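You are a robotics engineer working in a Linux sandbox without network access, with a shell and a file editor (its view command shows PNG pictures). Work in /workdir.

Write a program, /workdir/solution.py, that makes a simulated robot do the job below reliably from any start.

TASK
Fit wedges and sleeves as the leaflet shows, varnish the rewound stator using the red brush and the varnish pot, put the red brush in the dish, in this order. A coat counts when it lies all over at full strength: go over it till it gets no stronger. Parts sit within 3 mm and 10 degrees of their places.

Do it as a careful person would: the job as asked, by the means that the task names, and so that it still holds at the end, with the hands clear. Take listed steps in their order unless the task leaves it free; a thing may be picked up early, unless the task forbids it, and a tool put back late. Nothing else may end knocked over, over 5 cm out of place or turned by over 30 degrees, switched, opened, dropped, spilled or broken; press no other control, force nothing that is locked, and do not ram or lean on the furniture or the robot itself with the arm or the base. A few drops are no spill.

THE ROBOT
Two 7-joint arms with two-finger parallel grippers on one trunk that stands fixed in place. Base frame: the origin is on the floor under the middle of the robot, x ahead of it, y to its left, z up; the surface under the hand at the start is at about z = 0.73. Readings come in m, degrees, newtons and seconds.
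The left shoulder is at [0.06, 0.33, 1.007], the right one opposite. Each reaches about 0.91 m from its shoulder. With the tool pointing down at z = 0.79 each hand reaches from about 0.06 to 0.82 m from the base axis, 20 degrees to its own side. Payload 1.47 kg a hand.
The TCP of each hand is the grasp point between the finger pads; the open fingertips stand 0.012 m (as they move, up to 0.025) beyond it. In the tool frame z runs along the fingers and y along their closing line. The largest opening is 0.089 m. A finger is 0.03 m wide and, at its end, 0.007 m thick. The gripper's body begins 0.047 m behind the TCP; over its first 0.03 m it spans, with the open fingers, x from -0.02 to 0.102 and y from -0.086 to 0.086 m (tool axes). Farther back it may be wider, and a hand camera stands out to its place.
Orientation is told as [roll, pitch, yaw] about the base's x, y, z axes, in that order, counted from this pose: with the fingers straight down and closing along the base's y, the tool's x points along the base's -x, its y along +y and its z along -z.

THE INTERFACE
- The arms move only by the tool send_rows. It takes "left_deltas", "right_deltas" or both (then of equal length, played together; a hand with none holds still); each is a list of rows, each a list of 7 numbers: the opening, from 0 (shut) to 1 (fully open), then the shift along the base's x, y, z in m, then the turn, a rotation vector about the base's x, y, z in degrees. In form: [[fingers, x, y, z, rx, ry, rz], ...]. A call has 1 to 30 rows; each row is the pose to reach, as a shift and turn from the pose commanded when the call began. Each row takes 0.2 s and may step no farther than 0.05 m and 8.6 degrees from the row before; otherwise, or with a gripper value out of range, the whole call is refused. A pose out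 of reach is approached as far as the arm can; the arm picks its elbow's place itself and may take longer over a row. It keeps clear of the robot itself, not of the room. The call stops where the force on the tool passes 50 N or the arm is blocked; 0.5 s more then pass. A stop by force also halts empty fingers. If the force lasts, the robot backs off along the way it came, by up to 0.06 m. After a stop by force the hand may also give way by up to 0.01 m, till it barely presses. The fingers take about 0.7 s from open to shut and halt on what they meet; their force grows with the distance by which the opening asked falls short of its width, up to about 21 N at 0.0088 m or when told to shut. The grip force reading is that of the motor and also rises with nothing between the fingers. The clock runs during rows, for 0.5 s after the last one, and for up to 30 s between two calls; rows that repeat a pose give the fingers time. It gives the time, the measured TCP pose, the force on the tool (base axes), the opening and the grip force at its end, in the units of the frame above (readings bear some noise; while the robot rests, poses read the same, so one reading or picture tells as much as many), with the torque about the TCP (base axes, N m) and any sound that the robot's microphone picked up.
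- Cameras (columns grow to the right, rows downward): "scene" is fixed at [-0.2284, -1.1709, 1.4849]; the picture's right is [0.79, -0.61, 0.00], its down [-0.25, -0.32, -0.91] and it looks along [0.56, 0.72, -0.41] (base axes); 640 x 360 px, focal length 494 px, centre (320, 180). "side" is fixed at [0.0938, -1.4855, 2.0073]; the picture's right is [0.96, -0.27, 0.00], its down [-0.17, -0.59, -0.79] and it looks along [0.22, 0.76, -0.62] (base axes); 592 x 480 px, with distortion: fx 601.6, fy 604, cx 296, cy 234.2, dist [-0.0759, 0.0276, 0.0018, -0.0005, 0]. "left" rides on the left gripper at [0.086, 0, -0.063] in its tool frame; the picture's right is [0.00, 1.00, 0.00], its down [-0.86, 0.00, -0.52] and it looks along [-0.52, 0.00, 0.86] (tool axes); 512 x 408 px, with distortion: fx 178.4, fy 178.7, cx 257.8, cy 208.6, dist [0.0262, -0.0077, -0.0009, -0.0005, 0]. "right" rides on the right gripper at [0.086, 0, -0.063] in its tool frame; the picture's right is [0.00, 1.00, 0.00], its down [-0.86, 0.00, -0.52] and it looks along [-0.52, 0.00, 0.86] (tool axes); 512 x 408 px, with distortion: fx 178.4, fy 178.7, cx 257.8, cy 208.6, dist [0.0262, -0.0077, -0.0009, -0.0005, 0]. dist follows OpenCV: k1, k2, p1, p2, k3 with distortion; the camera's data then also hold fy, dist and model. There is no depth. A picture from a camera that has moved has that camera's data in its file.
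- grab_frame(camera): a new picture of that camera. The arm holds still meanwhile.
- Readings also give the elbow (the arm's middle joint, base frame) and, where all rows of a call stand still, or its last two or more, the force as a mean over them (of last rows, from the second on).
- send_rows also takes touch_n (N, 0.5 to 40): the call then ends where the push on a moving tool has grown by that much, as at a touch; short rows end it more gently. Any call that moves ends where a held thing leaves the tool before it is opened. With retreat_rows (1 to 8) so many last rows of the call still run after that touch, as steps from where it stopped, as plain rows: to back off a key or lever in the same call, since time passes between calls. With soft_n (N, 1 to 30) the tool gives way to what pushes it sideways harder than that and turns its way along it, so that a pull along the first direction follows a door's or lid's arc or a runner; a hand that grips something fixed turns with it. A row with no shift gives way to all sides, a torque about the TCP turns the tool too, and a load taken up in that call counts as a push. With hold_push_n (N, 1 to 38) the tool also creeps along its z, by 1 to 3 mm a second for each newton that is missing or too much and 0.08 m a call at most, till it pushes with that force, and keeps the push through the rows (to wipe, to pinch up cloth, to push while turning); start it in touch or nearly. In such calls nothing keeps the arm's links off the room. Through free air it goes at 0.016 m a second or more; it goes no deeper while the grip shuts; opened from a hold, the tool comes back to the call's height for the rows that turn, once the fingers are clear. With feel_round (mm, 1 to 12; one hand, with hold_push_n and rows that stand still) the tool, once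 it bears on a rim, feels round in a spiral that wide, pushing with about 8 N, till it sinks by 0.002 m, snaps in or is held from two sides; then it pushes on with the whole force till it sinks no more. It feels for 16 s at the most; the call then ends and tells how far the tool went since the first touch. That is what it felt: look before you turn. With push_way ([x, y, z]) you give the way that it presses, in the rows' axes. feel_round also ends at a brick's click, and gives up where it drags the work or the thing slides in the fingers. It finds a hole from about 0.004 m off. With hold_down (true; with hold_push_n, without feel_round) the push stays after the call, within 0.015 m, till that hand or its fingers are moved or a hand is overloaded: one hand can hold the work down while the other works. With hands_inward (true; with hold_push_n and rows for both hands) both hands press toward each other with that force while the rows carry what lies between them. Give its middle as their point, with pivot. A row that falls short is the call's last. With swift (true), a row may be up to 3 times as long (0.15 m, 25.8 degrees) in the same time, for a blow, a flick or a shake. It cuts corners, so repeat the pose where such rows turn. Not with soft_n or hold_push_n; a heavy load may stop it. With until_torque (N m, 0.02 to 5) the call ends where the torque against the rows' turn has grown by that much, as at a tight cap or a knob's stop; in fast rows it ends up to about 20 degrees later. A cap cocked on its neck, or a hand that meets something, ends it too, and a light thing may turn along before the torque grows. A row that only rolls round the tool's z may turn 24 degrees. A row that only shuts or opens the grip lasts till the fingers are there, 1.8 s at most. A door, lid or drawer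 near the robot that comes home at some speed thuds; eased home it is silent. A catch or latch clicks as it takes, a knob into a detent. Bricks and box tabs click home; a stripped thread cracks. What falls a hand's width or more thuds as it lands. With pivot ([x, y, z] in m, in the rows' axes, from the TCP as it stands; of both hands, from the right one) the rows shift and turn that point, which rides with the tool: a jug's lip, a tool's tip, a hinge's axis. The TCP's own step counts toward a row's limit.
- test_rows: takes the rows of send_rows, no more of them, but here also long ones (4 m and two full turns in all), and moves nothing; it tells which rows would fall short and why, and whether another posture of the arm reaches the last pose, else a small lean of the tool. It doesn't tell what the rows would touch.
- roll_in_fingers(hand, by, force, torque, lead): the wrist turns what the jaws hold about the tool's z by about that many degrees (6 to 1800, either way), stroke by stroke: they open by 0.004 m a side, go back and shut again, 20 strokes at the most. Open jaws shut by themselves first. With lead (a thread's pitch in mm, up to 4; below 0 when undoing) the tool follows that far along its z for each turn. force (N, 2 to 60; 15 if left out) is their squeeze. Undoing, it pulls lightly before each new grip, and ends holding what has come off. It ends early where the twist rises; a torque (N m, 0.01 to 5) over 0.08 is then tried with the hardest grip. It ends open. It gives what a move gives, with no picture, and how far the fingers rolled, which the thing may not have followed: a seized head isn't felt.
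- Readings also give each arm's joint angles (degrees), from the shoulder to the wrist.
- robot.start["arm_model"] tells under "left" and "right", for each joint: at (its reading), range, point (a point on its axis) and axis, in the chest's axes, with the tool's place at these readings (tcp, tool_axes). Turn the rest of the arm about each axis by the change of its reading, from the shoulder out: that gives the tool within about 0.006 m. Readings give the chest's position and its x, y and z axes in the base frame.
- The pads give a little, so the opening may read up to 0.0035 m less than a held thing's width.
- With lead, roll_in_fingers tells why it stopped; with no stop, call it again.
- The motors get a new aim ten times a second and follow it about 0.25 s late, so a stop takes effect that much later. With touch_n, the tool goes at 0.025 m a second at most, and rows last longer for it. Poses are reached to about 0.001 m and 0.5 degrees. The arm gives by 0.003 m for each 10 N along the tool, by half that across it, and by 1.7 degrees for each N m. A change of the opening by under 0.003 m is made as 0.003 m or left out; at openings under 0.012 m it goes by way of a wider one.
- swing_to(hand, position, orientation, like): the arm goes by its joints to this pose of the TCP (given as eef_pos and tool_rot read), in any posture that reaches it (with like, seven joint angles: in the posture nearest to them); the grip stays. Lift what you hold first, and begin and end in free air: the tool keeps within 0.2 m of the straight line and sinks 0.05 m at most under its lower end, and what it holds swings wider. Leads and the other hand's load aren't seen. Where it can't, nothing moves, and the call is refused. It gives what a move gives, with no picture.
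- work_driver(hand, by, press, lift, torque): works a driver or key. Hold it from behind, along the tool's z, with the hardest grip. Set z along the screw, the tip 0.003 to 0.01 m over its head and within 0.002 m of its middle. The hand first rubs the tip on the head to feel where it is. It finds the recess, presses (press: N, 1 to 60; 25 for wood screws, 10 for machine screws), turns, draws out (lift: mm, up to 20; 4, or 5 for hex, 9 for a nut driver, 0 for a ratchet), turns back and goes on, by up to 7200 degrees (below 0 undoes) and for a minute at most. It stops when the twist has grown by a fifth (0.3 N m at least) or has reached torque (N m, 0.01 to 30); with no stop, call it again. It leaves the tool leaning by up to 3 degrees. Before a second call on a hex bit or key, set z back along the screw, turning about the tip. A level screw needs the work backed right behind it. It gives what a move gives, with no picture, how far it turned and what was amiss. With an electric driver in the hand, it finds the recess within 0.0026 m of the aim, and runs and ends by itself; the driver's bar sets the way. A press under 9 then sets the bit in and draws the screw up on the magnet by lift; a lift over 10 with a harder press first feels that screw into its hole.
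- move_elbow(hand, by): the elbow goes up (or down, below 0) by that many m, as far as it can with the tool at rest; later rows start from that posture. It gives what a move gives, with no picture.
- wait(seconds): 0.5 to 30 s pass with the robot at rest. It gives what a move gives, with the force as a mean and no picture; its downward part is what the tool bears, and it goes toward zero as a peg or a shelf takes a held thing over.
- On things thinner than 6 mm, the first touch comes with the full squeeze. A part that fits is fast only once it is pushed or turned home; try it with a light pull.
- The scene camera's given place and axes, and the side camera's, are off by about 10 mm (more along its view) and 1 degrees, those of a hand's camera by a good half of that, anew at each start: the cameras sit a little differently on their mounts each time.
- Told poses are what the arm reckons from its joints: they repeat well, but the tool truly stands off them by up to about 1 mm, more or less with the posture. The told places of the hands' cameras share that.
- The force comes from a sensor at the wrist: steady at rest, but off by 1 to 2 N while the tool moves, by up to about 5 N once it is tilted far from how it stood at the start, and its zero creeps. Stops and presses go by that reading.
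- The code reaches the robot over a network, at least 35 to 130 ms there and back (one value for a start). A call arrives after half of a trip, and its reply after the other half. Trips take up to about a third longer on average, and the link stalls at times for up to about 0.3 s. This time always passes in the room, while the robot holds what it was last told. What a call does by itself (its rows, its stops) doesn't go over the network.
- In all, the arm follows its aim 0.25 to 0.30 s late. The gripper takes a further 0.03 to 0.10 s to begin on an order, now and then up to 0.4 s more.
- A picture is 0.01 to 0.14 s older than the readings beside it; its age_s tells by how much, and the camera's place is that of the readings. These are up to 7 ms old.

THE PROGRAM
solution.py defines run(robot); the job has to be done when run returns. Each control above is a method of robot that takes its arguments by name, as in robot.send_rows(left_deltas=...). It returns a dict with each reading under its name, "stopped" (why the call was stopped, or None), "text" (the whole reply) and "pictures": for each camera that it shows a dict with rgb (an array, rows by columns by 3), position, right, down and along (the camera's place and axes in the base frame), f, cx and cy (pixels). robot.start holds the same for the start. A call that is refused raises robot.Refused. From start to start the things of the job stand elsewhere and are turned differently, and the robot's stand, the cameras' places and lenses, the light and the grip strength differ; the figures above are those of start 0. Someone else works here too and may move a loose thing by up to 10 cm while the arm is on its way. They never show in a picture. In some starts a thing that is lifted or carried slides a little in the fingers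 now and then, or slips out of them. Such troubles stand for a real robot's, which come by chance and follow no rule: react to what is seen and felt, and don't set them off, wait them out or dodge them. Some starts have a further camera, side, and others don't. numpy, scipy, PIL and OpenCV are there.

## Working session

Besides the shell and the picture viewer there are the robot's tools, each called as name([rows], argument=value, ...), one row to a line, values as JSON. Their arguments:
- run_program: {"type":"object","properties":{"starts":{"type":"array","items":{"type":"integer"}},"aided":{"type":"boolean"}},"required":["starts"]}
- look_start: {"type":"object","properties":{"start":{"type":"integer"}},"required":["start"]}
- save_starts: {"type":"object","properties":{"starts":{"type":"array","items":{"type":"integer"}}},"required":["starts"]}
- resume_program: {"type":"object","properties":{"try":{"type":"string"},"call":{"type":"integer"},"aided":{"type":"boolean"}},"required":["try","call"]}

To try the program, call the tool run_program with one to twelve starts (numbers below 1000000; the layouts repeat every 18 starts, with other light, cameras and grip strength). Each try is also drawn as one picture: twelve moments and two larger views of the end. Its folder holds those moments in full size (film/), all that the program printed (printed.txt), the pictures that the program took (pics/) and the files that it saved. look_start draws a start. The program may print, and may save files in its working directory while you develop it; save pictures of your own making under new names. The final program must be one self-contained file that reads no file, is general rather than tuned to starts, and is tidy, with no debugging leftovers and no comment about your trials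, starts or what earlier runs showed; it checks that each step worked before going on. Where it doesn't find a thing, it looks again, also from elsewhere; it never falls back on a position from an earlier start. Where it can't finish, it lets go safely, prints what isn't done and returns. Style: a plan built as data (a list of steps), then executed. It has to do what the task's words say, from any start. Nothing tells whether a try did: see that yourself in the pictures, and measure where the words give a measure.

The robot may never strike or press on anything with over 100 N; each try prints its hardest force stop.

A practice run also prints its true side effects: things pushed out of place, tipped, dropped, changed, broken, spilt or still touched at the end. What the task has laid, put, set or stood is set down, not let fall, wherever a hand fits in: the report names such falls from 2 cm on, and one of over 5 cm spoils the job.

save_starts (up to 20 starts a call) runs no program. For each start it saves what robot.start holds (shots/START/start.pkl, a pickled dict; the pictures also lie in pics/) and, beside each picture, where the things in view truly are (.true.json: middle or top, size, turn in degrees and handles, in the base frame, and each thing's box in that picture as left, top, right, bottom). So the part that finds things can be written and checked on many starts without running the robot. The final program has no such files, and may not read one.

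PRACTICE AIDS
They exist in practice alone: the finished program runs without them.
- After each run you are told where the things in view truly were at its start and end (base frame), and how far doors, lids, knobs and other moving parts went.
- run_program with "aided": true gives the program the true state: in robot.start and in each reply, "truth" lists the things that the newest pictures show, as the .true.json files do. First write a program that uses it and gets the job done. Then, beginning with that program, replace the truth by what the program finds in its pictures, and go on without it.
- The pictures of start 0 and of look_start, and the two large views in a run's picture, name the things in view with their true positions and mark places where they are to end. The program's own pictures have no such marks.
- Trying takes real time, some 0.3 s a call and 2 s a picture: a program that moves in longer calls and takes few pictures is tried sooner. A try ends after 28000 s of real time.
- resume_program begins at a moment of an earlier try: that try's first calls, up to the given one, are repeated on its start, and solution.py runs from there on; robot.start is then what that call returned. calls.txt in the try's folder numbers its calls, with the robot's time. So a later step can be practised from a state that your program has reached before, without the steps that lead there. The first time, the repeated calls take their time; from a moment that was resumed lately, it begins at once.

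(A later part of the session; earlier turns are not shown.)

```bash
cd /workdir; cat src/b_stator.py src/c_rods.py
```

```text
# ----------------------------------------------------------------- the things
TABLE = 0.7305
WORK_AREA = (np.array([0.24, -0.60]), np.array([1.0, 0.56]))

# The stator. Angles count from the first slot of the leaflet; the odd slots come wedged.
CORE_TOP, COIL_TOP = 0.8195, 0.8455
BORE, CHANNEL, COPPER_END, SLOT_WIDTH = 0.047, (0.050, 0.0537), 0.058, 0.0067
SLOT_COUNT, SLOT_RADIUS, WEDGE_PROUD = 18, 0.0519, 0.0075
COIL_BAND, HOUSING = (0.059, 0.083), 0.093
LEAD_RADIUS, COLLAR_TOP, LEAD_TOP = 0.112, 0.835, 0.891
LEADS = ((42.0, "yellow"), (74.0, "blue"), (106.0, "yellow"), (138.0, "blue"))

# Mixes of red, green and blue that are about 0 on grey, wood and card, and about 1 on that colour.
TINTS = {"red": (1.0, -2.0, 1.0), "copper": (2.0, -3.0, 1.0), "yellow": (-1.5, 2.5, -1.0), "blue": (-1.2, 0.2, 1.0)}


def tint(view, name):
    """Map of how strongly each pixel has that colour."""
    return view.rgb @ np.float32(TINTS[name]) / (view.rgb.mean(-1) + 0.15)


def level_grid(low, high, z, step):
    x, y = np.meshgrid(np.arange(low[0], high[0] + step / 2, step), np.arange(low[1], high[1] + step / 2, step),
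                       indexing="ij")
    return np.stack([x, y, np.full_like(x, z)], -1)


def square_round(centre, half, step):
    return level_grid(centre - half, centre + half, centre[2], step)


def peak(scores):
    """Index (with fractions) and value of the best score."""
    index = np.array(np.unravel_index(scores.argmax(), scores.shape))
    best, fine = scores[tuple(index)], index.astype(float)
    for axis, step in enumerate(np.eye(scores.ndim, dtype=int)):
        if 0 < index[axis] < scores.shape[axis] - 1:
            before, after = scores[tuple(index - step)], scores[tuple(index + step)]
            fine[axis] += (after - before) / (2 * (2 * best - before - after) + 1e-9)
    return fine, best


def slide(values, weights):
    """The weighted sum of the map round each of its points."""
    padded = np.pad(np.float32(values), len(weights) // 2, mode="edge")
    return cv2.matchTemplate(padded, np.float32(weights), cv2.TM_CCORR)


def table_colour_in(views):
    """The commonest colour on the work area."""
    grid = level_grid((0.42, -0.55), (0.80, 0.50), TABLE, 0.005)
    colours = np.concatenate([view.sample(view.rgb, grid)[view.sample(view.clear, grid) > 0.99] for view in views])
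    colours = colours[(colours.min(1) > 40) & (colours.max(1) < 250)]
    chroma = np.log(colours[:, [0, 2]] / colours[:, 1:2])
    counts = np.histogram2d(*chroma.T, 80, [[-0.4, 0.4], [-0.5, 0.3]])[0]
    commonest = (peak(cv2.GaussianBlur(counts, (0, 0), 1.5))[0] + 0.5) * 0.01 + [-0.4, -0.5]
    return np.median(colours[np.linalg.norm(chroma - commonest, axis=1) < 0.03], 0)


def plan_map(views, feature, grid, masks):
    """Mean of a feature over the views that show each grid point within their mask."""
    weights = np.array([view.sample(mask, grid) for view, mask in zip(views, masks)])
    values = np.array([view.sample(feature(view).astype(np.float32), grid) for view in views])
    return (values * weights).sum(0) / (weights.sum(0) + 1e-3)


# ------------------------------------------------------------ seeing the stator
class Stator(namedtuple("Stator", "centre yaw")):
    """`centre`: where the axis meets the top of the core."""

    def point(self, angle, radius, z=CORE_TOP):
        rise = np.multiply.outer(np.asarray(z) - CORE_TOP, UP)
        return self.centre + np.asarray(radius)[..., None] * toward(self.yaw + np.asarray(angle)) + rise

    def slot(self, number):
        return self.point(number * 360.0 / SLOT_COUNT, SLOT_RADIUS)

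    def coils(self):
        """Points on the top of the coils and the housing."""
        round_it = np.arange(0.0, 360.0, 3.0)[:, None]
        radii, heights = np.array([0.060, 0.065, 0.072, 0.083, HOUSING]), np.array([COIL_TOP] * 4 + [0.83])
        return self.point(round_it, radii, heights).reshape(-1, 3)

    def leads(self, but=None):
        """Points on the leads."""
        angles = np.array([angle for angle, _ in LEADS if angle != but])[:, None]
        return self.point(angles, LEAD_RADIUS, np.linspace(0.80, LEAD_TOP, 16)).reshape(-1, 3)


def spot_coils(views):
    """Rough centre of the ring of copper coils, or None."""
    step = 0.003
    grid = level_grid(*WORK_AREA, COIL_TOP - 0.006, step)
    copper = plan_map(views, lambda view: np.clip(tint(view, "copper") - 0.3, 0, 0.5) * 2, grid,
                      [view.clear for view in views])
    radius = np.linalg.norm(square_round(np.zeros(3), 36 * step, step), axis=-1)
    band, beside = (radius > COIL_BAND[0]) & (radius < COIL_BAND[1]), (radius < 0.04) | (abs(radius - 0.1) < 0.008)
    index, score = peak(slide(copper, band / band.sum() - beside / beside.sum()))
    return np.append(WORK_AREA[0] + index * step, CORE_TOP) if score > 0.35 else None


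def spot_slots(view, near):
    """The stator as one close view shows it, with its turn known up to a slot's pitch; and the score."""
    step, size, search = 0.0006, 100, 30
    grid = square_round(near, (size + search) * step, step)
    steel = np.clip(view.rgb[..., 2] / (view.rgb[..., 0] + 0.05), 0.3, 1.0)
    steel, seen = view.sample(steel, grid), view.sample(view.clear, grid)
    offsets = square_round(np.zeros(3), size * step, step)
    ring = abs(np.linalg.norm(offsets, axis=-1) - 0.054) < 0.004
    waves = np.radians(SLOT_COUNT * azimuth_of(offsets))
    plain, cosine, sine = (cv2.matchTemplate((steel - 0.65) * seen, np.float32(ring * pattern / ring.sum()), cv2.TM_CCORR)
                           for pattern in (1.0, -np.cos(waves), -np.sin(waves)))
    index, score = peak(np.hypot(cosine, sine) + 0.3 * plain)
    i, j = np.round(index).astype(int)
    yaw = np.degrees(np.arctan2(sine[i, j], cosine[i, j])) / SLOT_COUNT
    return Stator(near + np.append(index - search, 0) * step, yaw), score


def turn_by_leads(views, stators):
    """The stators turned by whole slots till the coloured leads are where they belong."""
    pitch = 360.0 / SLOT_COUNT
    first = stators[0].yaw
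    stators = [stator._replace(yaw=first + (stator.yaw - first + pitch / 2) % pitch - pitch / 2) for stator in stators]
    turns, heights = np.arange(SLOT_COUNT) * pitch, np.linspace(COLLAR_TOP - 0.012, COLLAR_TOP - 0.002, 4)
    scores = np.zeros(SLOT_COUNT)
    for view, stator in zip(views, stators):
        for angle, colour in LEADS:
            points = stator.point(angle + turns[:, None], LEAD_RADIUS, heights[None, :])
            colours = cv2.dilate(np.clip(tint(view, colour), 0, 0.7) * view.clear, np.ones((3, 3)))
            scores += view.sample(colours, points).mean(1)
    second, best = np.sort(scores)[-2:]
    if best < 1.3 * second:
        raise Trouble("the stator's leads are not clear to see")
    return [stator._replace(yaw=stator.yaw + turns[scores.argmax()]) for stator in stators]


def slot_patterns(view, stator, number, wedged, step, size):
    """Orthonormal patterns of which the picture of a slot is made, whatever the light on its faces."""
    radial = toward(stator.yaw + number * 360.0 / SLOT_COUNT)
    along, across = np.mgrid[-size:size + 1, -size:size + 1] * step
    radius = along + SLOT_RADIUS + 0.001

    def box(low, high, width, shift=(0.0, 0.0)):
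        inside = np.minimum(np.minimum(radius - shift[0] - low, high - radius + shift[0]), width / 2 - abs(across - shift[1]))
        return np.clip(inside / step + 0.5, 0, 1)

    sight = stator.slot(number) - view.position
    faces = [np.clip((BORE - np.hypot(radius, across)) / step + 0.5, 0, 1),
             np.maximum(box(*CHANNEL, SLOT_WIDTH), box(BORE, CHANNEL[1], 0.002)), box(CHANNEL[1], COPPER_END, SLOT_WIDTH)]
    if wedged:
        slant = np.array([sight @ radial, sight @ np.cross(UP, radial)]) / -sight[2]
        wedge = [box(SLOT_RADIUS - 0.0015, SLOT_RADIUS + 0.0015, 0.006, slant * h) for h in np.linspace(0, WEDGE_PROUD, 8)]
        faces = [face * (1 - np.max(wedge, 0)) for face in faces] + [wedge[-1], np.max(wedge, 0) - wedge[-1]]
    blur = 0.7 * np.linalg.norm(sight) / view.matrix[0, 0] / step
    patterns = [np.ones_like(along), along, across] + [cv2.GaussianBlur(face, (0, 0), blur) for face in faces]
    return np.float32(np.linalg.qr(np.reshape(patterns, (len(patterns), -1)).T)[0])


def slot_pixel(view, stator, number, wedged, search):
    """Where the picture shows a slot that is expected within `search` of its place, or None."""
    step, size = 0.0004, 17
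    margin = int(search / step)
    radial = toward(stator.yaw + number * 360.0 / SLOT_COUNT)
    frame = np.array([radial, np.cross(UP, radial)]) * step
    offsets = np.moveaxis(np.mgrid[-size - margin:size + margin + 1, -size - margin:size + margin + 1], 0, -1)
    grid = stator.slot(number) + 0.001 * radial + offsets @ frame
    if view.sample(view.clear, grid[margin:-margin, margin:-margin]).min() < 0.5:
        return None
    windows = sliding_window_view(view.sample(view.rgb, grid), (2 * size + 1,) * 2, (0, 1))
    windows = windows.reshape(*windows.shape[:3], -1)
    parts = ((windows @ slot_patterns(view, stator, number, wedged, step, size)) ** 2).sum(2)
    index, explained = peak(parts[..., 3:].sum(-1) / ((windows ** 2).sum((2, 3)) - parts[..., :3].sum(-1) + 1e-6))
    if explained < 0.7 or abs(index - margin).max() > margin - 1:
        return None
    return view.project(stator.slot(number) + (index - margin) @ frame)


def slot_sightings(view, stator, wedged, search=0.0025):
    """Numbers of the slots that a view shows, and their pixels."""
    pixels = {number: slot_pixel(view, stator, number, number in wedged, search) for number in range(SLOT_COUNT)}
    numbers = [number for number, pixel in pixels.items() if pixel is not None]
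    return np.array(numbers), np.reshape([pixels[number] for number in numbers], (-1, 2))


def calibrate(views, near, wedged):
    """The camera's true mount and the stator's place, from close views with the hand turned differently."""
    spotted = [(view, *spot_slots(view, near)) for view in views]
    spotted = [(view, stator) for view, stator, score in spotted if score > 0.05]
    if len(spotted) < 3:
        raise Trouble("the stator's slots are not clear to see")
    views, guesses = zip(*spotted)
    guesses = turn_by_leads(views, guesses)
    # Unknowns: the mount, the stator's centre and turn, and how far each view stands off its told place.
    expected = np.concatenate([np.zeros(6), near, [guesses[0].yaw], np.zeros(3 * len(views))])
    spread = np.array([0.005, 0.005, 0.009] + [0.008] * 3 + [0.05, 0.05, 0.001, 5.0] + [0.0004] * 3 * len(views))

    def misfit(change):
        values = expected + change * spread
        errors = [change]
        for view, (numbers, pixels), shift in zip(views, sightings, values[10:].reshape(-1, 3)):
            view.remount(values[:6])
            errors.append((view.project(Stator(values[6:9] + shift, values[9]).slot(numbers)) - pixels).ravel() / 0.3)
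        return np.concatenate(errors)

    change = np.zeros(len(expected))
    for search in (0.006, 0.002):
        sightings = [slot_sightings(view, stator, wedged, search) for view, stator in zip(views, guesses)]
        change = least_squares(misfit, change, loss="soft_l1", f_scale=1.5).x
        errors, values = misfit(change)[len(change):], expected + change * spread
        guesses = [Stator(values[6:9] + shift, values[9]) for shift in values[10:].reshape(-1, 3)]
    DBG.update(n=[len(s[0]) for s in sightings], e=errors*.3, sight=sightings, views=views, sh=values[10:])
    if len(errors) < 60 or np.median(abs(errors)) > 1.5 or abs(change).max() > 6:
        raise Trouble("the views of the stator do not agree")
    return values[:6], Stator(values[6:9], values[9])


def refit(view, stator, wedged):
    """The stator shifted to where a close view shows it, or None if it isn't near its place."""
    numbers, pixels = slot_sightings(view, stator, wedged, 0.004)
    if len(numbers) < 4:
        return None

    def misfit(change):
        moved = Stator(stator.centre + np.append(change[:2], 0) / 1000, stator.yaw + change[2])
        return np.append((view.project(moved.slot(numbers)) - pixels).ravel(), change[2])

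    fit = least_squares(misfit, np.zeros(3), loss="soft_l1", f_scale=0.3)
    DBG['refit'] = (len(numbers), fit.x.round(2), round(float(np.median(abs(fit.fun))), 2))
    if np.median(abs(fit.fun)) > 0.7 or abs(fit.x[2]) > 1.5:
        return None
    return Stator(stator.centre + np.append(fit.x[:2], 0) / 1000, stator.yaw + fit.x[2])
DBG = {}


# ------------------------------------------------- seeing wedges and sleeves
# `stands`: the heights between which the part shows in its rack; `widths`: across its faces.
Kind = namedtuple("Kind", "name colour length widths stands")
WEDGE = Kind("wedge", "red", 0.064, (0.006, 0.003), (0.760, 0.800))
SLEEVES = {colour: Kind(colour + " sleeve", colour, 0.042, (0.008, 0.008), (0.742, 0.782)) for colour in ("yellow", "blue")}
Rod = namedtuple("Rod", "top down score")     # the upper end, the unit vector to the lower end, how clearly it shows


def past_stator(view, stator):
    """1 where neither gripper nor stator is in the picture."""
    clear = view.clear.copy()
    round_it = np.arange(0.0, 360.0, 15.0)
    bodies = [stator.point(round_it[:, None], HOUSING + 0.003, np.array([TABLE, COIL_TOP - 0.01]))]
    for angle, _ in LEADS:
        bodies.append(stator.point(angle + np.array([-4.0, 4.0])[:, None, None],
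                                   np.array([HOUSING, LEAD_RADIUS + 0.008])[:, None], np.array([0.79, COLLAR_TOP + 0.003])))
        bodies.append(stator.point(angle + np.array([-3.0, 3.0])[:, None, None],
                                   LEAD_RADIUS + np.array([-0.006, 0.006])[:, None], np.array([COLLAR_TOP, LEAD_TOP])))
    for body in bodies:
        pixels = np.round(view.project(body.reshape(-1, 3))).astype(np.int32)
        cv2.fillConvexPoly(clear, cv2.convexHull(pixels), 0)
    return clear


def streaks(view, colour):
    """Map of the narrow things of that colour."""
    return cv2.morphologyEx(np.clip(tint(view, colour), 0, None), cv2.MORPH_TOPHAT, np.ones((17, 17)))


def find_rods(views, kind, stator, area, slopes=((0, 0), (0.09, 0), (-0.09, 0), (0, 0.09), (0, -0.09))):
    """The parts of this kind that stand in the area (two corners), the clearest first."""
    step = 0.0015
    maps = [(view, streaks(view, kind.colour), past_stator(view, stator)) for view in views]
    grid = level_grid(*area, 0.0, step)
    heights = np.linspace(kind.stands[0] + 0.008, kind.stands[1] - 0.004, 4)
    layers = [np.dstack([cv2.GaussianBlur(np.minimum(strength, 0.6), (0, 0), 1.0), clear]) for _, strength, clear in maps]
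    scores = np.zeros(grid.shape[:2], np.float32)
    for slope in slopes:
        votes, voters = np.zeros((2, *grid.shape[:2]), np.float32)
        for view, layer in zip(views, layers):
            samples = [view.sample(layer, grid + np.append((z - heights.mean()) * np.array(slope), z)) for z in heights]
            value, seen = np.moveaxis(np.min(samples, 0), -1, 0)
            votes += np.log(value + 0.02) * (seen > 0.99)
            voters += seen > 0.99
        scores = np.maximum(scores, np.exp(votes / np.maximum(voters, 1)) * (voters >= 2))
    scores = cv2.GaussianBlur(scores, (0, 0), 0.7)
    summits = np.argwhere((scores == cv2.dilate(scores, np.ones((19, 19)))) & (scores > 0.13))
    rods = [Rod(*fit_rod(maps, kind, grid[i, j]), scores[i, j]) for i, j in summits]
    return sorted(rods, key=lambda rod: -rod.score)


def fit_rod(maps, kind, near):
    """Upper end and direction of the line near that place that runs best along the middle of the streaks."""
    heights = np.linspace(kind.stands[0] + 0.008, kind.stands[1] - 0.005, 6)
    rises = heights - heights.mean()
    offsets = np.linspace(-1, 1, 25) * (kind.widths[0] / 2 + 0.005)
    middle, slope = near[:2], np.zeros(2)
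    for _ in range(3):
        line = np.column_stack([middle + rises[:, None] * slope, heights])
        equations, errors = [np.diag([0.4, 0.4, 0.002, 0.002])], [np.append(0.4 * (near[:2] - middle), -0.002 * slope)]
        for view, strength, clear in maps:
            sight = unit(line.mean(0) - view.position)
            aside = np.cross(sight, np.append(slope, 1.0))
            trust = np.clip(np.linalg.norm(aside) * 2.5, 0, 1)
            aside = unit(aside)
            cuts = line[:, None] + offsets[:, None] * aside
            profiles = view.sample(strength, cuts)
            weights = np.clip(profiles - 0.3 * profiles.max(1, keepdims=True), 0, None)
            usable = trust * (profiles.max(1) > 0.15) * (view.sample(clear, cuts).min(1) > 0.99)
            equations.append(np.column_stack([np.tile(aside[:2], (6, 1)), np.outer(rises, aside[:2])]) * usable[:, None])
            errors.append(weights @ offsets / (weights.sum(1) + 1e-6) * usable)
        change = np.linalg.lstsq(np.vstack(equations), np.concatenate(errors), rcond=None)[0]
        middle, slope = middle + change[:2], slope + change[2:]
    top = np.append(middle + (kind.stands[1] - heights.mean()) * slope, kind.stands[1])
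    return top, -unit(np.append(slope, 1.0))


def spot_rack(views, kinds, stator):
    """Rough middle of the parts of these kinds, or None."""
    rods = [rod for kind in kinds for rod in find_rods(views, kind, stator, WORK_AREA, slopes=[(0, 0)])]
    if not rods:
        return None
    tops = np.array([rod.top for rod in rods])
    close = level_distance(tops[:, None], tops) < 0.115
    group = tops[close[(close @ np.array([rod.score - 0.12 for rod in rods])).argmax()]]
    return (group.mean(0) + np.median(group, 0)) / 2


def rod_is_there(view, kind, rod):
    """Whether the picture shows the part where it is expected."""
    down = np.linspace(0.004, 0.03, 8)[:, None, None] * rod.down
    aside = np.linspace(-0.002, 0.002, 3)[:, None] * unit(np.cross(rod.top - view.position, rod.down))
    return np.median(view.sample(streaks(view, kind.colour), rod.top + down + aside).max(1)) > 0.2


# How a part sits in the hand: the middle of its free end and its direction (tool frame),
# its width between the pads, and the lean of the hand at which it hangs straight down.
Hold = namedtuple("Hold", "kind tip down gap lean")


def tip_offset(sightings, hold):
    """How far the free end of the held part is off its expected place (tool frame), or None if it isn't seen.

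    `sightings`: pairs of a view and the hand's pose, with different things behind the part.
    """
    step = 0.0003
    ahead, aside = np.array([hold.down[2], 0.0, -hold.down[0]]), np.array([0.0, 1.0, 0.0])
    forward, across = np.arange(-0.016, 0.02, step), np.arange(-30, 31) * step
    strip = hold.tip + forward[:, None, None] * ahead + across[:, None] * aside
    colours = np.array([view.sample(view.rgb, position + strip @ axes.T) for view, (position, axes) in sightings])
    DBG['strip'] = colours
    amount = colours @ np.float32(TINTS[hold.kind.colour])
    purity = cv2.blur((amount / (colours.mean(-1) + 0.15)).min(0), (5, 5))
    middle = abs(across) < 0.003
    inside = np.flatnonzero(purity[:, middle].max(1) > max(0.2, 0.5 * purity[:, middle].max()))
    if len(inside) < 8 or not 12 < inside[-1] < len(forward) - 14:
        return None
    end = inside[-1]
    section = np.clip(amount[:, max(end - 14, 0):end - 4].mean((0, 1)), 0, None)
    section = np.clip(section - 0.4 * section.max(), 0, None)
    sideways = across @ section / section.sum()
    profile = amount[:, :, abs(across - sideways) < 0.3 * hold.gap].mean(2)
    profile = profile[profile[:, end + 4:end + 14].max(1).argmin()]
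    fall = np.clip(-np.diff(profile[end - 10:end + 12]), 0, None) ** 2
    edge = forward[end - 10] + step * (0.5 + np.arange(len(fall)) @ fall / fall.sum())
    return (edge - (sum(hold.kind.widths) - hold.gap) / 2) * ahead + sideways * aside
```

```bash
cd /workdir; cat src/d_things.py src/e_fit.py
```

```text
# ------------------------------------------- seeing the brush, pot and dish
FEATURES = {"red": lambda view: np.clip(2.0 * tint(view, "red"), 0, 1),
            "straw": lambda view: np.clip(3.0 * (1 - view.rgb[..., 2] / (view.rgb[..., 1] + 0.02)), 0, 1),
            "white": lambda view: np.clip(1.6 * (view.rgb.min(-1) - 0.85), 0, 1),
            "dark": lambda view: np.clip(1.6 * (0.9 - view.rgb[..., 2]), 0, 1)}

# A patch of a thing as seen from above: a rounded box between `ends` that stands out from a margin round it.
Patch = namedtuple("Patch", "feature weight ends half_width rounding margin")
# `height`: where the patches lie; `period`: the turn after which the thing looks the same; `least`: the score it needs.
Shape = namedtuple("Shape", "name height period least patches")
Place = namedtuple("Place", "centre yaw")

BRUSH_HALF, BRUSH_THICK = 0.078, 0.013      # the brush's yaw points to its bristles
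POT_RIM, POT_RADIUS, DIP_DEPTH = 0.792, 0.045, 0.755
DISH_FLOOR, DISH_RIM, DISH_HALF = 0.734, 0.748, (0.095, 0.038)
BRUSH = Shape("brush", 0.741, 360, 0.55, (Patch("red", 0.7, (-BRUSH_HALF, 0.021), 0.0085, 0.006, 0.012),
                                          Patch("white", 0.15, (0.022, 0.046), 0.013, 0.0, 0.008),
                                          Patch("straw", 0.15, (0.046, BRUSH_HALF), 0.013, 0.0, 0.008)))
POT = Shape("pot", POT_RIM, 0, 0.68, tuple(Patch(feature, 0.5, (-POT_RADIUS, POT_RADIUS), POT_RADIUS, POT_RADIUS, 0.015)
                                           for feature in ("dark", "straw")))
DISH = Shape("dish", 0.744, 180, 0.64, (Patch("white", 1.0, (-0.099, 0.099), 0.042, 0.01, 0.02),))


def likeness(values, patch, yaw, step):
    """How well the patch, so turned, matches the map at each place (a correlation, at most 1)."""
    size = int((np.hypot(np.abs(patch.ends).max(), patch.half_width) + patch.margin) / step) + 1
    offsets = np.moveaxis(np.mgrid[-size:size + 1, -size:size + 1], 0, -1) * step
    along, across = offsets @ toward(yaw)[:2] - np.mean(patch.ends), offsets @ toward(yaw + 90.0)[:2]
    beyond = np.array([abs(along) - np.ptp(patch.ends) / 2, abs(across) - patch.half_width]) + patch.rounding
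    outside = np.linalg.norm(np.maximum(beyond, 0), axis=0) + np.minimum(beyond.max(0), 0) - patch.rounding
    inside, weights = np.clip(0.5 - outside / step, 0, 1), np.clip(0.5 - (outside - patch.margin) / step, 0, 1)
    weights /= weights.sum()
    pattern = inside - (inside * weights).sum()
    variance = slide(values ** 2, weights) - slide(values, weights) ** 2
    return slide(values, pattern * weights) / np.sqrt((pattern ** 2 * weights).sum() * (variance + 0.012))


def match(views, shape, stator, low, high, step, yaws):
    """The best place of the shape in this area, at one of these yaws or between them; and its score."""
    grid = level_grid(low, high, shape.height, step)
    masks = [past_stator(view, stator) for view in views]
    maps = [plan_map(views, FEATURES[patch.feature], grid, masks) for patch in shape.patches]
    scores = np.array([sum(patch.weight * likeness(values, patch, yaw, step) for patch, values in zip(shape.patches, maps))
                       for yaw in yaws])
    index, score = peak(scores)
    centre = np.append(low + index[1:] * step, shape.height)
    return Place(centre, np.interp(index[0], range(len(yaws)), yaws)), score


def spot(views, shape, stator):
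    """Rough place of a thing anywhere on the work area, or None."""
    place, score = match(views, shape, stator, *WORK_AREA, 0.004, np.arange(0.0, shape.period + 1, 10.0))
    DBG['spot'] = round(float(score), 2)
    return place if score > shape.least else None


def measure(view, shape, stator, near):
    """Exact place of a thing that a close view shows about as expected, or None."""
    yaws = near.yaw + np.arange(-15.0, 15.1, 2.5) if shape.period else [0.0]
    place, score = match([view], shape, stator, near.centre[:2] - 0.135, near.centre[:2] + 0.135, 0.0015, yaws)
    DBG['measure'] = round(float(score), 2)
    in_range = level_distance(place.centre, near.centre) < 0.025 and (not shape.period or abs(place.yaw - near.yaw) < 14)
    return place if score > 0.75 * shape.least and in_range else None


def coat_strength(view, stator):
    """How amber each field of the coils' top is (24 round by 2 across); glare is left out."""
    angles = (np.arange(24)[:, None] * 15.0 + np.linspace(2, 13, 12))[:, None, :, None]
    radii = (np.array([0.0635, 0.075])[:, None] + np.linspace(-0.004, 0.004, 9))[None, :, None, :]
    points = stator.point(angles, radii, COIL_TOP)
    colours = view.sample(view.rgb, points).reshape(24, 2, -1, 3)
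    core = view.sample(view.rgb, stator.point(np.arange(360.0), np.array([[0.048], [0.052], [0.056]]))).mean((0, 1))
    amber = (colours[..., 1] - colours[..., 2] * core[1] / core[2]) / core[1]
    dull = colours[..., 1] <= np.median(colours[..., 1], 2)[..., None]
    return (amber * dull).sum(2) / dull.sum(2)


# ------------------------------------------------------ fitting the small parts
OVERLAP, EXIT_POINT = 0.013, np.array([0.005, 0.0, FINGERTIP])    # how much of a part the fingers take, and where
CARRY_HEIGHT = LEAD_TOP + 0.025     # of the lower end of a carried part
PARK = {"left": Pose(np.array([0.36, 0.40, 1.10]), 0.0, 0.0), "right": Pose(np.array([0.36, -0.40, 1.10]), 0.0, 0.0)}
SURVEY = {"left": [((0.42, 0.08, 1.15), -130, 0), ((0.55, 0.04, 1.15), -70, 25), ((0.55, 0.30, 1.10), 0, 20),
                   ((0.50, -0.10, 1.15), -30, 25)],
          "right": [((0.42, -0.25, 1.15), 130, 0), ((0.55, -0.22, 1.15), 70, 25), ((0.60, -0.36, 1.15), 0, 25),
                    ((0.48, -0.02, 1.15), 30, 20)]}    # place of the camera, twist and lean

# Where a part goes: `mouth` is where its lower end enters, `number` the slot or the lead's angle.
Seat = namedtuple("Seat", "kind number mouth")
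# One way to take a part: the pose for it, and how the part then sits in the hand.
Pick = namedtuple("Pick", "score rod pose hold")
LEANS = (0, 10, 20, 30)


class PartAstray(Trouble):
    """A part is not where it was seen, or has left the fingers."""


class StatorAstray(Trouble):
    """The stator is not where it was seen."""


def hold_for(kind, lean, gap):
    """The hold with which the part hangs straight down from a hand that leans so."""
    down = np.array([-np.sin(np.radians(lean)), 0.0, np.cos(np.radians(lean))])
    return Hold(kind, EXIT_POINT + (kind.length - OVERLAP) * down, down, gap, lean)


def pick_pose(rod, hold, heading, lean):
    """The pose that takes a standing part with this hold. The pads right it sideways, about its foot."""
    ahead = toward(heading)
    down = unit((rod.down @ ahead) * ahead - UP)
    foot = rod.top + 0.8 * hold.kind.length * rod.down
    tilt = np.degrees(np.arcsin(down @ ahead))
    return Pose.putting(hold.tip, foot + 0.2 * hold.kind.length * down, heading, lean + tilt)


class Bench:
    """What is known of the things on the table."""

    def __init__(self):
        self.stator = None
        self.wedged = set(range(1, SLOT_COUNT, 2))


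class Worker:
    """One arm with its camera."""

    def __init__(self, arm, bench):
        self.arm, self.bench = arm, bench
        self.views, self.hold = [], None

    @property
    def stator(self):
        return self.bench.stator

    def look_from(self, pose):
        self.arm.travel(pose)
        return self.arm.look()

    def survey(self):
        """Looks over the table from one place after another, and gives the views so far from the second on."""
        arm, self.views = self.arm, []
        for camera, twist, lean in SURVEY[arm.side]:
            heading = arm.outward(np.array(camera)) + twist
            self.views.append(self.look_from(Pose.putting(CAMERA_IN_TOOL, np.array(camera), heading, lean)))
            if len(self.views) == 2 and np.all(arm.table_colour == 1):
                arm.table_colour = table_colour_in(self.views)
                for view in self.views:
                    view.rgb /= arm.table_colour
            if len(self.views) > 1:
                yield self.views

    def calibrate(self, near):
        """Finds the camera's mount, and returns the stator's place."""
        arm = self.arm
        lift = 0.06 if self.hold else 0.0
        close = [self.look_from(arm.pose_to_see(near, height + lift, twist, lean))
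                 for height, twist, lean in ((1.01, -100, 5), (1.04, -50, 25), (1.01, 0, 5), (1.04, 50, 25), (1.01, 100, 5))]
        arm.mount, stator = calibrate(close, near, self.bench.wedged)
        self.views += close
        for view in self.views:
            view.remount(arm.mount)
        LOG('stator', arm.side, stator.centre.round(4), round(stator.yaw, 1), (arm.mount * 1000).round(1), DBG['n'])
        return stator


class Fitter(Worker):
    """Fits wedges and sleeves."""

    def __init__(self, arm, bench):
        super().__init__(arm, bench)
        self.rods, self.rack_yaw = {}, 0.0

    def find_stator(self):
        for views in self.survey():
            near = spot_coils(views)
            if near is not None:
                self.bench.stator = self.calibrate(near)
                return
        raise Trouble("the stator is not to be seen")

    def find_parts(self, kinds):
        arm = self.arm
        arm.set_fingers(0.0)
        middle = spot_rack(self.views, kinds, self.stator)
        views = [self.look_from(arm.pose_to_see(middle, 1.03, twist, lean, slant))
                 for twist, lean, slant in ((65, 12, 0), (0, 15, 26), (-65, 12, 0))]
        self.views += views
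        for kind in kinds:
            self.rods[kind] = find_rods(views, kind, self.stator, (middle[:2] - 0.11, middle[:2] + 0.11))
            LOG('rods', kind.name, [round(float(r.score), 2) for r in self.rods[kind]])

    def seat(self, kind, number):
        stator = self.stator
        return Seat(kind, number, stator.slot(number) if kind is WEDGE else stator.point(number, LEAD_RADIUS, LEAD_TOP))

    def ways_to_pick(self, kind, rod):
        """The best way to take this part for each hold."""
        others = [other.top + depth * other.down for rods in self.rods.values() for other in rods if other is not rod
                  for depth in (0.0, 0.006, 0.012, 0.018)]
        obstacles = np.vstack([self.stator.coils(), self.stator.leads(), *others])
        ways = {}
        for turn in (0, 90, -90) if kind is WEDGE else (0, 30, -30, 60, -60):
            for lean in LEANS:
                hold = hold_for(kind, lean, kind.widths[turn != 0])
                pose = pick_pose(rod, hold, self.rack_yaw + turn, lean)
                score = min(self.arm.slack(pose), self.arm.slack(pose.shifted(0.075 * UP)),
                            (clearance(pose, hold.gap + 0.016, obstacles) - 0.003) / 0.009)
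                ways.setdefault((hold.gap, lean), []).append(Pick(score, rod, pose, hold))
        return [max(picks, key=lambda pick: pick.score) for picks in ways.values()]

    def way_to_seat(self, seat, hold):
        """How easy the best heading at the seat is with this hold, and that heading."""
        if seat.kind is WEDGE:
            radial = azimuth_of(seat.mouth - self.stator.centre) + 90.0 * WEDGE.widths.index(hold.gap)
            headings = [radial, radial + 180.0]
        else:
            headings = self.arm.outward(seat.mouth) + np.array([0.0, 30.0, -30.0])
        return max((min(self.arm.slack(Pose.putting(hold.tip, seat.mouth + rise * UP, heading, hold.lean))
                        for rise in (0.015, -0.04)), heading) for heading in headings)

    def choose(self, seats):
        """The pick for the first of these seats that leaves good ones for the others."""
        kind = seats[0].kind
        if not self.rods.get(kind):
            raise PartAstray(f"no {kind.name} is to be seen")
        ways = [self.ways_to_pick(kind, rod) for rod in self.rods[kind]]
        scores = np.array([[pick.score for pick in picks] for picks in ways])
        holds = [pick.hold for pick in ways[0]]
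        ease = np.array([[self.way_to_seat(seat, hold)[0] for hold in holds] for seat in seats[:len(ways)]])
        liking = np.array([-0.01 * abs(hold.lean - 12) - 0.1 * (hold.gap < 0.005) for hold in holds])
        table = np.minimum(np.minimum(ease[:, None], scores), 0.8) + liking
        best = linear_sum_assignment(np.exp(-3 * table.max(2)))[1][0]
        LOG('---', kind.name, seats[0].number, 'score', round(table[0, best].max(), 2))
        return ways[best][table[0, best].argmax()]

    def carry_pose(self, pose, hold):
        """The pose over this one in which the part passes over everything."""
        return self.arm.within_reach(pose.shifted(max(0.0, CARRY_HEIGHT - pose.to_base(hold.tip)[2]) * UP))

    def take(self, pick):
        arm, hold, pose = self.arm, pick.hold, pick.pose
        before = pose.shifted(-0.03 * pose.axes @ hold.down)
        arm.move(self.carry_pose(arm.pose, hold))
        arm.travel(self.carry_pose(pose, hold))
        arm.opening = hold.gap + 0.016
        arm.move(before)
        there = rod_is_there(arm.look(), hold.kind, pick.rod); MARK('pre')
        if not there:
            raise PartAstray(f"the {hold.kind.name} is not where it was")
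        arm.move(pose, row_shift=0.01)
        arm.settle(pose)
        arm.set_fingers(0.0)
        if abs(arm.gap - hold.gap) > 0.0013:
            arm.set_fingers(hold.gap + 0.016)
            raise PartAstray(f"the {hold.kind.name} is not in the fingers")
        self.rods[hold.kind] = [rod for rod in self.rods[hold.kind] if rod is not pick.rod]
        self.hold = hold._replace(tip=(pose.to_base(hold.tip) - arm.position) @ arm.axes * [1, 0, 1])
        arm.move(before, row_shift=0.006)
        arm.move(before.shifted(0.04 * UP), self.carry_pose(pose, hold))

    def look_over_stator(self, heading, lean, slant, aside=0.0):
        """A view of the whole stator; its place is brought up to date by it."""
        arm, centre = self.arm, self.stator.centre
        pose = arm.pose_to_see(centre + aside * toward(heading + 90), 1.07, heading - arm.outward(centre), lean, slant)
        view = self.look_from(self.carry_pose(pose, self.hold) if self.hold else pose)
        stator = refit(view, self.stator, self.bench.wedged)
        if stator is None:
            raise StatorAstray("the stator is not where it was")
        self.bench.stator = stator
        return view

    def sight(self, heading):
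        """Measures the stator and the free end of the held part, with the hand turned as for the seat."""
        sightings = []
        for slant, aside in ((3.0, 0.012), (7.0, -0.012)):
            view = self.look_over_stator(heading, self.hold.lean, slant, aside); MARK('sight')
            sightings.append((view, (self.arm.position, self.arm.axes)))
            LOG('refit', DBG.get('refit'))
        offset = tip_offset(sightings, self.hold)
        LOG('tip', self.hold.kind.name, self.hold.gap, self.hold.lean, None if offset is None else (offset * 1000).round(1), TRUE(self.arm, self.hold))
        SAVE(dict(hold=tuple(self.hold[1:]), kind=self.hold.kind.name, offset=offset, strip=DBG['strip']))
        if offset is not None and np.linalg.norm(offset) < 0.005:
            self.hold = self.hold._replace(tip=self.hold.tip + offset)

    def insert(self, kind, number, aside):
        """Lets the held part into its seat, aiming `aside` (tool frame) of it; false if it meets the rim."""
        arm = self.arm
        heading = self.way_to_seat(self.seat(kind, number), self.hold)[1]
        self.sight(heading)
        seat, hold = self.seat(kind, number), self.hold
        tip = hold.tip + aside

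        def at(rise):
            return Pose.putting(tip, seat.mouth + rise * UP, heading, hold.lean)

        depth, obstacles = 0.05, np.vstack([self.stator.coils(), self.stator.leads(but=number)])
        while clearance(at(-depth), hold.gap + 0.01, obstacles) < 0.003:
            depth -= 0.001
        above = arm.within_reach(at(max(0.015, COIL_TOP + 0.012 - seat.mouth[2])))
        arm.travel(self.carry_pose(above, hold))
        arm.move(above, at(0.015))
        arm.move(at(0.007), row_shift=0.004)
        arm.settle(at(0.007), tip)
        LOG('err', ((arm.to_base(tip) - at(0.007).to_base(tip)) * 1000).round(1), round(wrap(heading - arm.outward(seat.mouth))), TRUE(arm, hold))
        touched = arm.feel_along(-0.015 * UP, 6.0) or arm.feel_along((0.008 - depth) * UP, 6.0)
        reached = (seat.mouth - arm.to_base(tip))[2]
        if touched:
            LOG('touch', round(reached * 1000, 1), arm.force)
        if reached > 0.007:
            arm.set_fingers(hold.gap + 0.01)
            self.hold = None
        arm.move(at(0.015), row_shift=0.012)
        arm.move(above, self.carry_pose(above, hold))
        return self.hold is None

    def fit(self, kind, numbers):
        """Fits a part to the first of these seats."""
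        arm = self.arm
        self.take(self.choose([self.seat(kind, number) for number in numbers]))
        for aside in ((0, 0), (0, 0), (1.5, 0), (-1.5, 0), (0, 1.5), (0, -1.5)):
            if self.insert(kind, numbers[0], np.append(aside, 0) / 1000):
                break
        if kind is WEDGE:
            self.bench.wedged.add(numbers[0])
        self.look_over_stator(arm.pose.heading, arm.pose.lean, 10.0); MARK('after')
```

```bash
cd /workdir; cat src/f_paint.py src/x_run1.py src/x_run2.py src/dev.py
```

```text
# ---------------------------------------------------------- working the brush
HANDLE = Kind("brush", "red", 2 * BRUSH_HALF, (0.018, BRUSH_THICK), None)
GRIP_BEHIND, PAD = 0.050, np.array([0.002, 0.0, 0.019])    # the grip: behind the brush's middle, and in the tool
STATION = np.array([0.50, -0.30, 1.08])                    # where the hand turns with the brush, over everything
PAINT_PUSH, STROKE = 2.5, 0.014    # newtons; length


def low_grip(place, floor, heading, lean):
    """The pose with the pads over that place and the fingertips just off the floor."""
    pose = Pose.putting(PAD, place, heading, lean)
    drop = FINGERTIP * np.cos(np.radians(lean)) + FINGER_HALF * abs(np.sin(np.radians(lean)))
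    return pose._replace(position=at_height(pose.position, floor + 0.002 + drop))


def brush_hold(length, lean):
    """The hold with the tip that far from the pads, straight below them when the hand leans so."""
    hold = hold_for(HANDLE, lean, HANDLE.widths[0])
    return hold._replace(tip=PAD + length * hold.down)


class Painter(Worker):
    """Varnishes the coils."""

    def __init__(self, arm, bench):
        super().__init__(arm, bench)
        self.places = {}

    def obstacles(self):
        round_it = np.arange(0.0, 360.0, 8.0)
        housing = self.stator.point(round_it[:, None], HOUSING, np.linspace(TABLE, 0.83, 8)).reshape(-1, 3)
        points = [self.stator.coils(), self.stator.leads(), housing]
        if POT in self.places:
            rim = self.places[POT].centre + POT_RADIUS * toward(round_it)
            points += [rim - depth * UP for depth in (0.0, 0.02, 0.04)]
        return np.vstack(points)

    def ease(self, poses, gap):
        """How easy the worst of these poses is for the arm and for the room round the hand."""
        obstacles = self.obstacles()
        return min(min(self.arm.slack(pose), clearance(pose, gap, obstacles) / 0.012) for pose in poses)

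    def find(self, *shapes):
        """Looks for these things all over the table."""
        for shape in shapes:
            self.places.pop(shape, None)
        for views in self.survey():
            for shape in set(shapes) - set(self.places):
                place = spot(views, shape, self.stator)
                LOG('spot', shape.name, DBG['spot'], place and (place.centre.round(3), round(place.yaw)))
                if place:
                    self.places[shape] = place
            if set(shapes) <= set(self.places):
                return
        raise Trouble("not to be seen: " + ", ".join(shape.name for shape in shapes if shape not in self.places))

    def confirm(self, view, shape):
        """Brings the place of a thing up to date by a close view."""
        place = measure(view, shape, self.stator, self.places[shape]); MARK(shape.name)
        LOG('measure', shape.name, DBG['measure'], place and (place.centre.round(4), round(place.yaw, 1)))
        if place is None:
            raise PartAstray(f"the {shape.name} is not where it was")
        self.places[shape] = place

    def upright(self, hold, points, tilts):
        """The easiest heading and lean with which the tip gets to all these points."""
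        outward = self.arm.outward(points[0])
        options = [(min(0.6, self.ease([Pose.putting(hold.tip, point, outward + turn, hold.lean + tilt) for point in points],
                                       hold.gap)) - 0.001 * abs(turn - 55) - 0.02 * abs(tilt), outward + turn, hold.lean + tilt)
                   for turn in range(25, 111, 5) for tilt in tilts]
        LOG('upright', np.round(max(options), 2))
        return max(options)[1:]

    def turn_to(self, heading, lean):
        """Turns the hand over the things, by way of poses in which the wrist stays bent."""
        pose = self.arm.pose
        self.arm.travel(pose._replace(position=at_height(pose.position, STATION[2])), Pose(STATION, pose.heading, 0.0),
                        Pose(STATION, heading, 0.0), Pose(STATION, heading, lean))

    def way_to_grip(self):
        brush = self.places[BRUSH]
        grip = brush.centre - GRIP_BEHIND * toward(brush.yaw)
        options = []
        for lean in (0, -10, -20):
            for askew in (0, 6, -6, 12, -12):
                pose = low_grip(grip, TABLE, brush.yaw + 180 + askew, lean)
                ease = min(0.6, self.ease([pose, pose.shifted(0.05 * UP)], 0.045))
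                options.append((ease + 0.012 * lean - 0.02 * abs(askew), pose))
        return max(options, key=lambda option: option[0])[1]

    def take_brush(self):
        arm = self.arm
        pose = self.way_to_grip()
        arm.set_fingers(0.045)
        self.turn_to(pose.heading, pose.lean)
        arm.travel(pose._replace(position=at_height(pose.position, 0.97)), pose.shifted(0.11 * UP))
        arm.move(pose.shifted(0.04 * UP))
        self.confirm(arm.look(), BRUSH)
        brush = self.places[BRUSH]
        pose = low_grip(brush.centre - GRIP_BEHIND * toward(brush.yaw), TABLE, pose.heading, pose.lean)
        arm.move(pose.shifted(0.02 * UP), pose.shifted(0.003 * UP), row_shift=0.01)
        arm.move(pose)
        arm.set_fingers(0.0)
        LOG('grip', round(pose.lean), arm.gap)
        if abs(arm.gap - HANDLE.widths[0]) > 0.003:
            arm.set_fingers(0.045)
            arm.move(pose.shifted(0.11 * UP))
            raise PartAstray("the brush is not in the fingers")
        self.hold = brush_hold(GRIP_BEHIND + BRUSH_HALF, 90.0 + pose.lean)
        arm.move(pose.shifted(0.02 * UP), pose.shifted(0.11 * UP), row_shift=0.02)
        arm.look(); MARK('held'); LOG('held', BTRUE(arm, self.hold))
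        self.turn_to(*self.upright(self.hold, self.dip_points(), (0, -10, -20)))

    def dip_points(self):
        return [at_height(self.places[POT].centre, z) for z in (DIP_DEPTH, POT_RIM + 0.02, CARRY_HEIGHT)]

    def go_to_pot(self):
        """Holds the brush over the pot, and returns the pose in which it is dipped."""
        arm, hold, points = self.arm, self.hold, self.dip_points()
        way = self.upright(hold, points, (0, -10, -20))
        arm.travel(Pose.putting(hold.tip, points[2] + 0.01 * UP, *way), Pose.putting(hold.tip, points[1] + 0.02 * UP, *way))
        return Pose.putting(hold.tip, points[0], *way)

    def dip(self):
        arm = self.arm
        pose = self.go_to_pot()
        arm.look(); MARK('overpot')
        arm.move(pose, row_shift=0.012)
        arm.stay(3)
        arm.move(pose.shifted(0.055 * UP), row_shift=0.012)
        arm.stay(5)
        arm.look(); MARK('dipped'); LOG('dipped', BTRUE(arm, self.hold))
        arm.travel(pose.shifted((CARRY_HEIGHT + 0.01 - DIP_DEPTH) * UP))

    def touch_down(self):
        """Lowers the tip onto the coil by millimetres. Returns the force that was read in free air."""
        arm = self.arm
        arm.stay(4)
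        free = arm.force[2]
        for _ in range(22):
            arm.send([[0.0, 0.0, 0.0, -0.001, 0.0, 0.0, 0.0]] * 2)
            if arm.force[2] - free > 0.8:
                short = arm.to_base(self.hold.tip)[2] - COIL_TOP
                LOG('touch', _, round(short * 1000, 1), free, arm.force)
                self.hold = self.hold._replace(tip=self.hold.tip + short * self.hold.down)
                return free
        raise StatorAstray("the brush does not meet the coil")

    def brush_over(self, angles, radius):
        """Makes a short stroke at each of these angles of the coils.

        The strokes run along the fingers' closing line: across it, the drag would turn the brush in the grip.
        """
        arm = self.arm
        middles = self.stator.point(angles, radius, COIL_TOP)
        heading, lean = self.upright(self.hold, middles, (0, 2, 4))
        first = Pose.putting(self.hold.tip, middles[0], heading, lean)
        arm.travel(first.shifted((CARRY_HEIGHT + 0.01 - COIL_TOP) * UP))
        arm.move(first.shifted(0.008 * UP), row_shift=0.015)
        arm.look(); MARK('hover')
        free, at, half, lift = self.touch_down(), middles[0], STROKE / 2 * toward(heading + 90.0), 0.005 * UP
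        deeper = 0.0005; out = []
        for middle in middles:
            half = half * np.copysign(1.0, (middle - at) @ half)
            start, end = middle - half, middle + half
            path = np.array([at + lift] * 2 + [start + lift] * 2 + [start] * 2 + [middle] + [end] * 3) - at - deeper * UP
            stopped = arm.send([[0.0, *shift.tolist(), 0.0, 0.0, 0.0] for shift in path])
            if stopped:
                raise Trouble(stopped)
            push, at = arm.force[2] - free, end
            deeper = np.clip((PAINT_PUSH - push) * 0.0002, -0.001, 0.0005)
            out.append(f'{push:.1f}/{(arm.to_base(self.hold.tip) - end)[2] * 1000:.1f}')
        LOG('strokes', *out, ((arm.to_base(self.hold.tip) - end) * 1000).round(1))
        pose = arm.pose
        arm.move(pose.shifted(0.01 * UP), pose.shifted((CARRY_HEIGHT + 0.01 - COIL_TOP) * UP), row_shift=0.02)
        arm.look(); MARK('painted'); LOG('painted', BTRUE(arm, self.hold))

    def way_to_lay(self):
        """The poses by which the brush, tip first, comes to lie in the dish."""
        dish, hold = self.places[DISH], self.hold
        length = np.linalg.norm(hold.tip - PAD)
        options = []
        for heading in dish.yaw + np.array([0, 180])[:, None] + [0, 6, -6]:
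            for heading, askew in zip(heading, (0, 6, 6)):
                for slope in (4, 12, 20, 30, 40, 50):
                    tip = dish.centre - BRUSH_HALF * toward(heading)
                    flat = low_grip(tip + length * toward(heading), DISH_FLOOR, heading, slope + hold.lean - 90)
                    poses = [flat.shifted(length * ((np.cos(s) - 1) * toward(heading) + np.sin(s) * UP))
                             for s in np.radians(np.linspace(slope, 0, slope // 2 + 1))]
                    ease = min(0.6, self.ease([poses[0].shifted(0.03 * UP), flat], 0.036))
                    options.append((ease - 0.004 * slope - 0.02 * askew, poses))
        LOG('lay', round(max(o[0] for o in options), 2))
        return max(options, key=lambda option: option[0])[1]

    def lay_brush(self):
        arm = self.arm
        poses = self.way_to_lay()
        first = poses[0]
        self.turn_to(first.heading, first.lean)
        arm.travel(first._replace(position=at_height(first.position, 1.0)), first.shifted(0.10 * UP))
        arm.look(); MARK('overdish')
        arm.move(first.shifted(0.015 * UP), row_shift=0.02)
        arm.move(first, *poses[1:], row_shift=0.004)
        LOG('laid', round(first.lean), arm.force, BTRUE(arm, self.hold))
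        arm.set_fingers(0.036)
        self.hold = None
        arm.move(poses[-1].shifted(0.02 * UP), poses[-1].shifted(0.11 * UP), row_shift=0.02)
        arm.look(); MARK('laid')
def run(robot):
    L=Arm(robot,'left'); R=Arm(robot,'right'); R.set_fingers(0); L.set_fingers(0)
    R.travel(PARK['right'])
    F=Fitter(L); F.find_stator(); F.find_parts([WEDGE])
    slots=list(range(0,18,2))
    for i in range(9): F.fit(WEDGE,slots[i:])
    F.find_parts(SLEEVES.values())
    for c in ('yellow','blue'):
        leads=[a for a,k in LEADS if k==c]
        for i in range(2): F.fit(SLEEVES[c],leads[i:])
    L.travel(PARK['left'])
def run(robot):
    L=Arm(robot,'left'); R=Arm(robot,'right'); R.set_fingers(0); L.set_fingers(0)
    R.travel(PARK['right'])
    B=Bench(); F=Fitter(L,B); P=Painter(R,B); F.find_stator()
    def insp():
        F.look_from(L.pose_to_see(B.stator.centre,1.06,0,12)); MARK('coat'); L.travel(PARK['left'])
    insp()
    P.find(BRUSH,POT,DISH)
    try: P.calibrate(B.stator.centre)
    except Trouble as e: LOG(e)
    for sh in (POT,DISH): P.confirm(P.look_from(R.pose_to_see(P.places[sh].centre,1.06,40,10)),sh)
    P.take_brush()
    for a,r in ((np.arange(0,181,20.),.070),(np.arange(0,360,10.),.070),(np.arange(5,180,10.),.070),(np.arange(185,360,10.),.070)):
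        P.dip(); P.brush_over(a,r); P.go_to_pot(); insp()
    P.lay_brush()
    R.travel(PARK['right'])

# ---- development wrapper (not part of the final program)
import pickle, time, traceback
class Rec:
    def __init__(s,robot):
        s._r=robot; s.start=robot.start; s.Refused=robot.Refused; s.log=[('start',{},s._strip(robot.start))]; s.truth=robot.start.get('truth'); s.t=0
    def _strip(s,r):
        r=dict(r)
        if r.get('pictures'): r['pictures']={k:{**v,'rgb':cv2.imencode('.png',v['rgb'])[1]} for k,v in r['pictures'].items()}
        return r
    def __getattr__(s,n):
        f=getattr(s._r,n)
        def g(**kw):
            r=f(**kw); s.log.append((n,kw,s._strip(r)))
            if 'truth' in r: s.truth=r['truth']
            s.t=r.get('time_s',s.t)
            if r.get('stopped') and not kw.get('touch_n'): LOG('STOPPED',r['stopped'])
            return r
        return g
    def mark(s,name): s.log[-1][1]['_mark']=name
_run=run
def run(robot):
    global REC
    REC=Rec(robot)
    try: _run(REC)
    except Exception: traceback.print_exc(file=_LOGF); _LOGF.flush(); print('CRASH',traceback.format_exc().splitlines()[-1][:100])
    finally: pickle.dump(REC.log,open('log.pkl','wb'))
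_LOGF=open('log.txt','w')
def LOG(*a): print(len(REC.log)-1,*a,file=_LOGF,flush=True)
def MARK(name): REC.mark(f'{name}_{len(REC.log)-1}')
def TRUE(arm,hold):
    """true tip minus believed tip (tool frame), from the nearest true thing of that kind"""
    if not REC.truth: return ''
    arm.stay(1)
    mid=arm.position+arm.axes@(hold.tip-hold.down*hold.kind.length/2)
    ts=[t for t in REC.truth if hold.kind.name in t['name']]
    if not ts: return 'true:none'
    t=min(ts,key=lambda t:np.linalg.norm(t['centre']-mid))
    SAVE(dict(true=(t['centre']-mid)@arm.axes,tilt=t.get('tilt')))
    return f"true centre off {((t['centre']-mid)@arm.axes*1000).round(1)} tilt {t.get('tilt')}"
def SAVE(d): REC.log[-1][1].setdefault('_data',[]).append(d)
def BTRUE(arm,hold):
    """true brush against the believed hold: centre offset (along, pivot side, y) in mm and pivot in degrees"""
    if not REC.truth: return ''
    arm.stay(1)
    ts=[t for t in REC.truth if t['name']=='red brush']
    if not ts: return 'true:none'
    t=ts[0]; mid=arm.to_base(hold.tip-hold.down*BRUSH_HALF); e=(t['centre']-mid)@arm.axes*1000
    side=np.array([hold.down[2],0,-hold.down[0]]); SAVE(dict(hold=tuple(hold[1:]),true=t))
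    return f"along {e@hold.down:.1f} side {e@side:.1f} y {e[1]:.1f} tilt {t['tilt']} expect {arm.pose.lean+90-hold.lean:.0f}"
```

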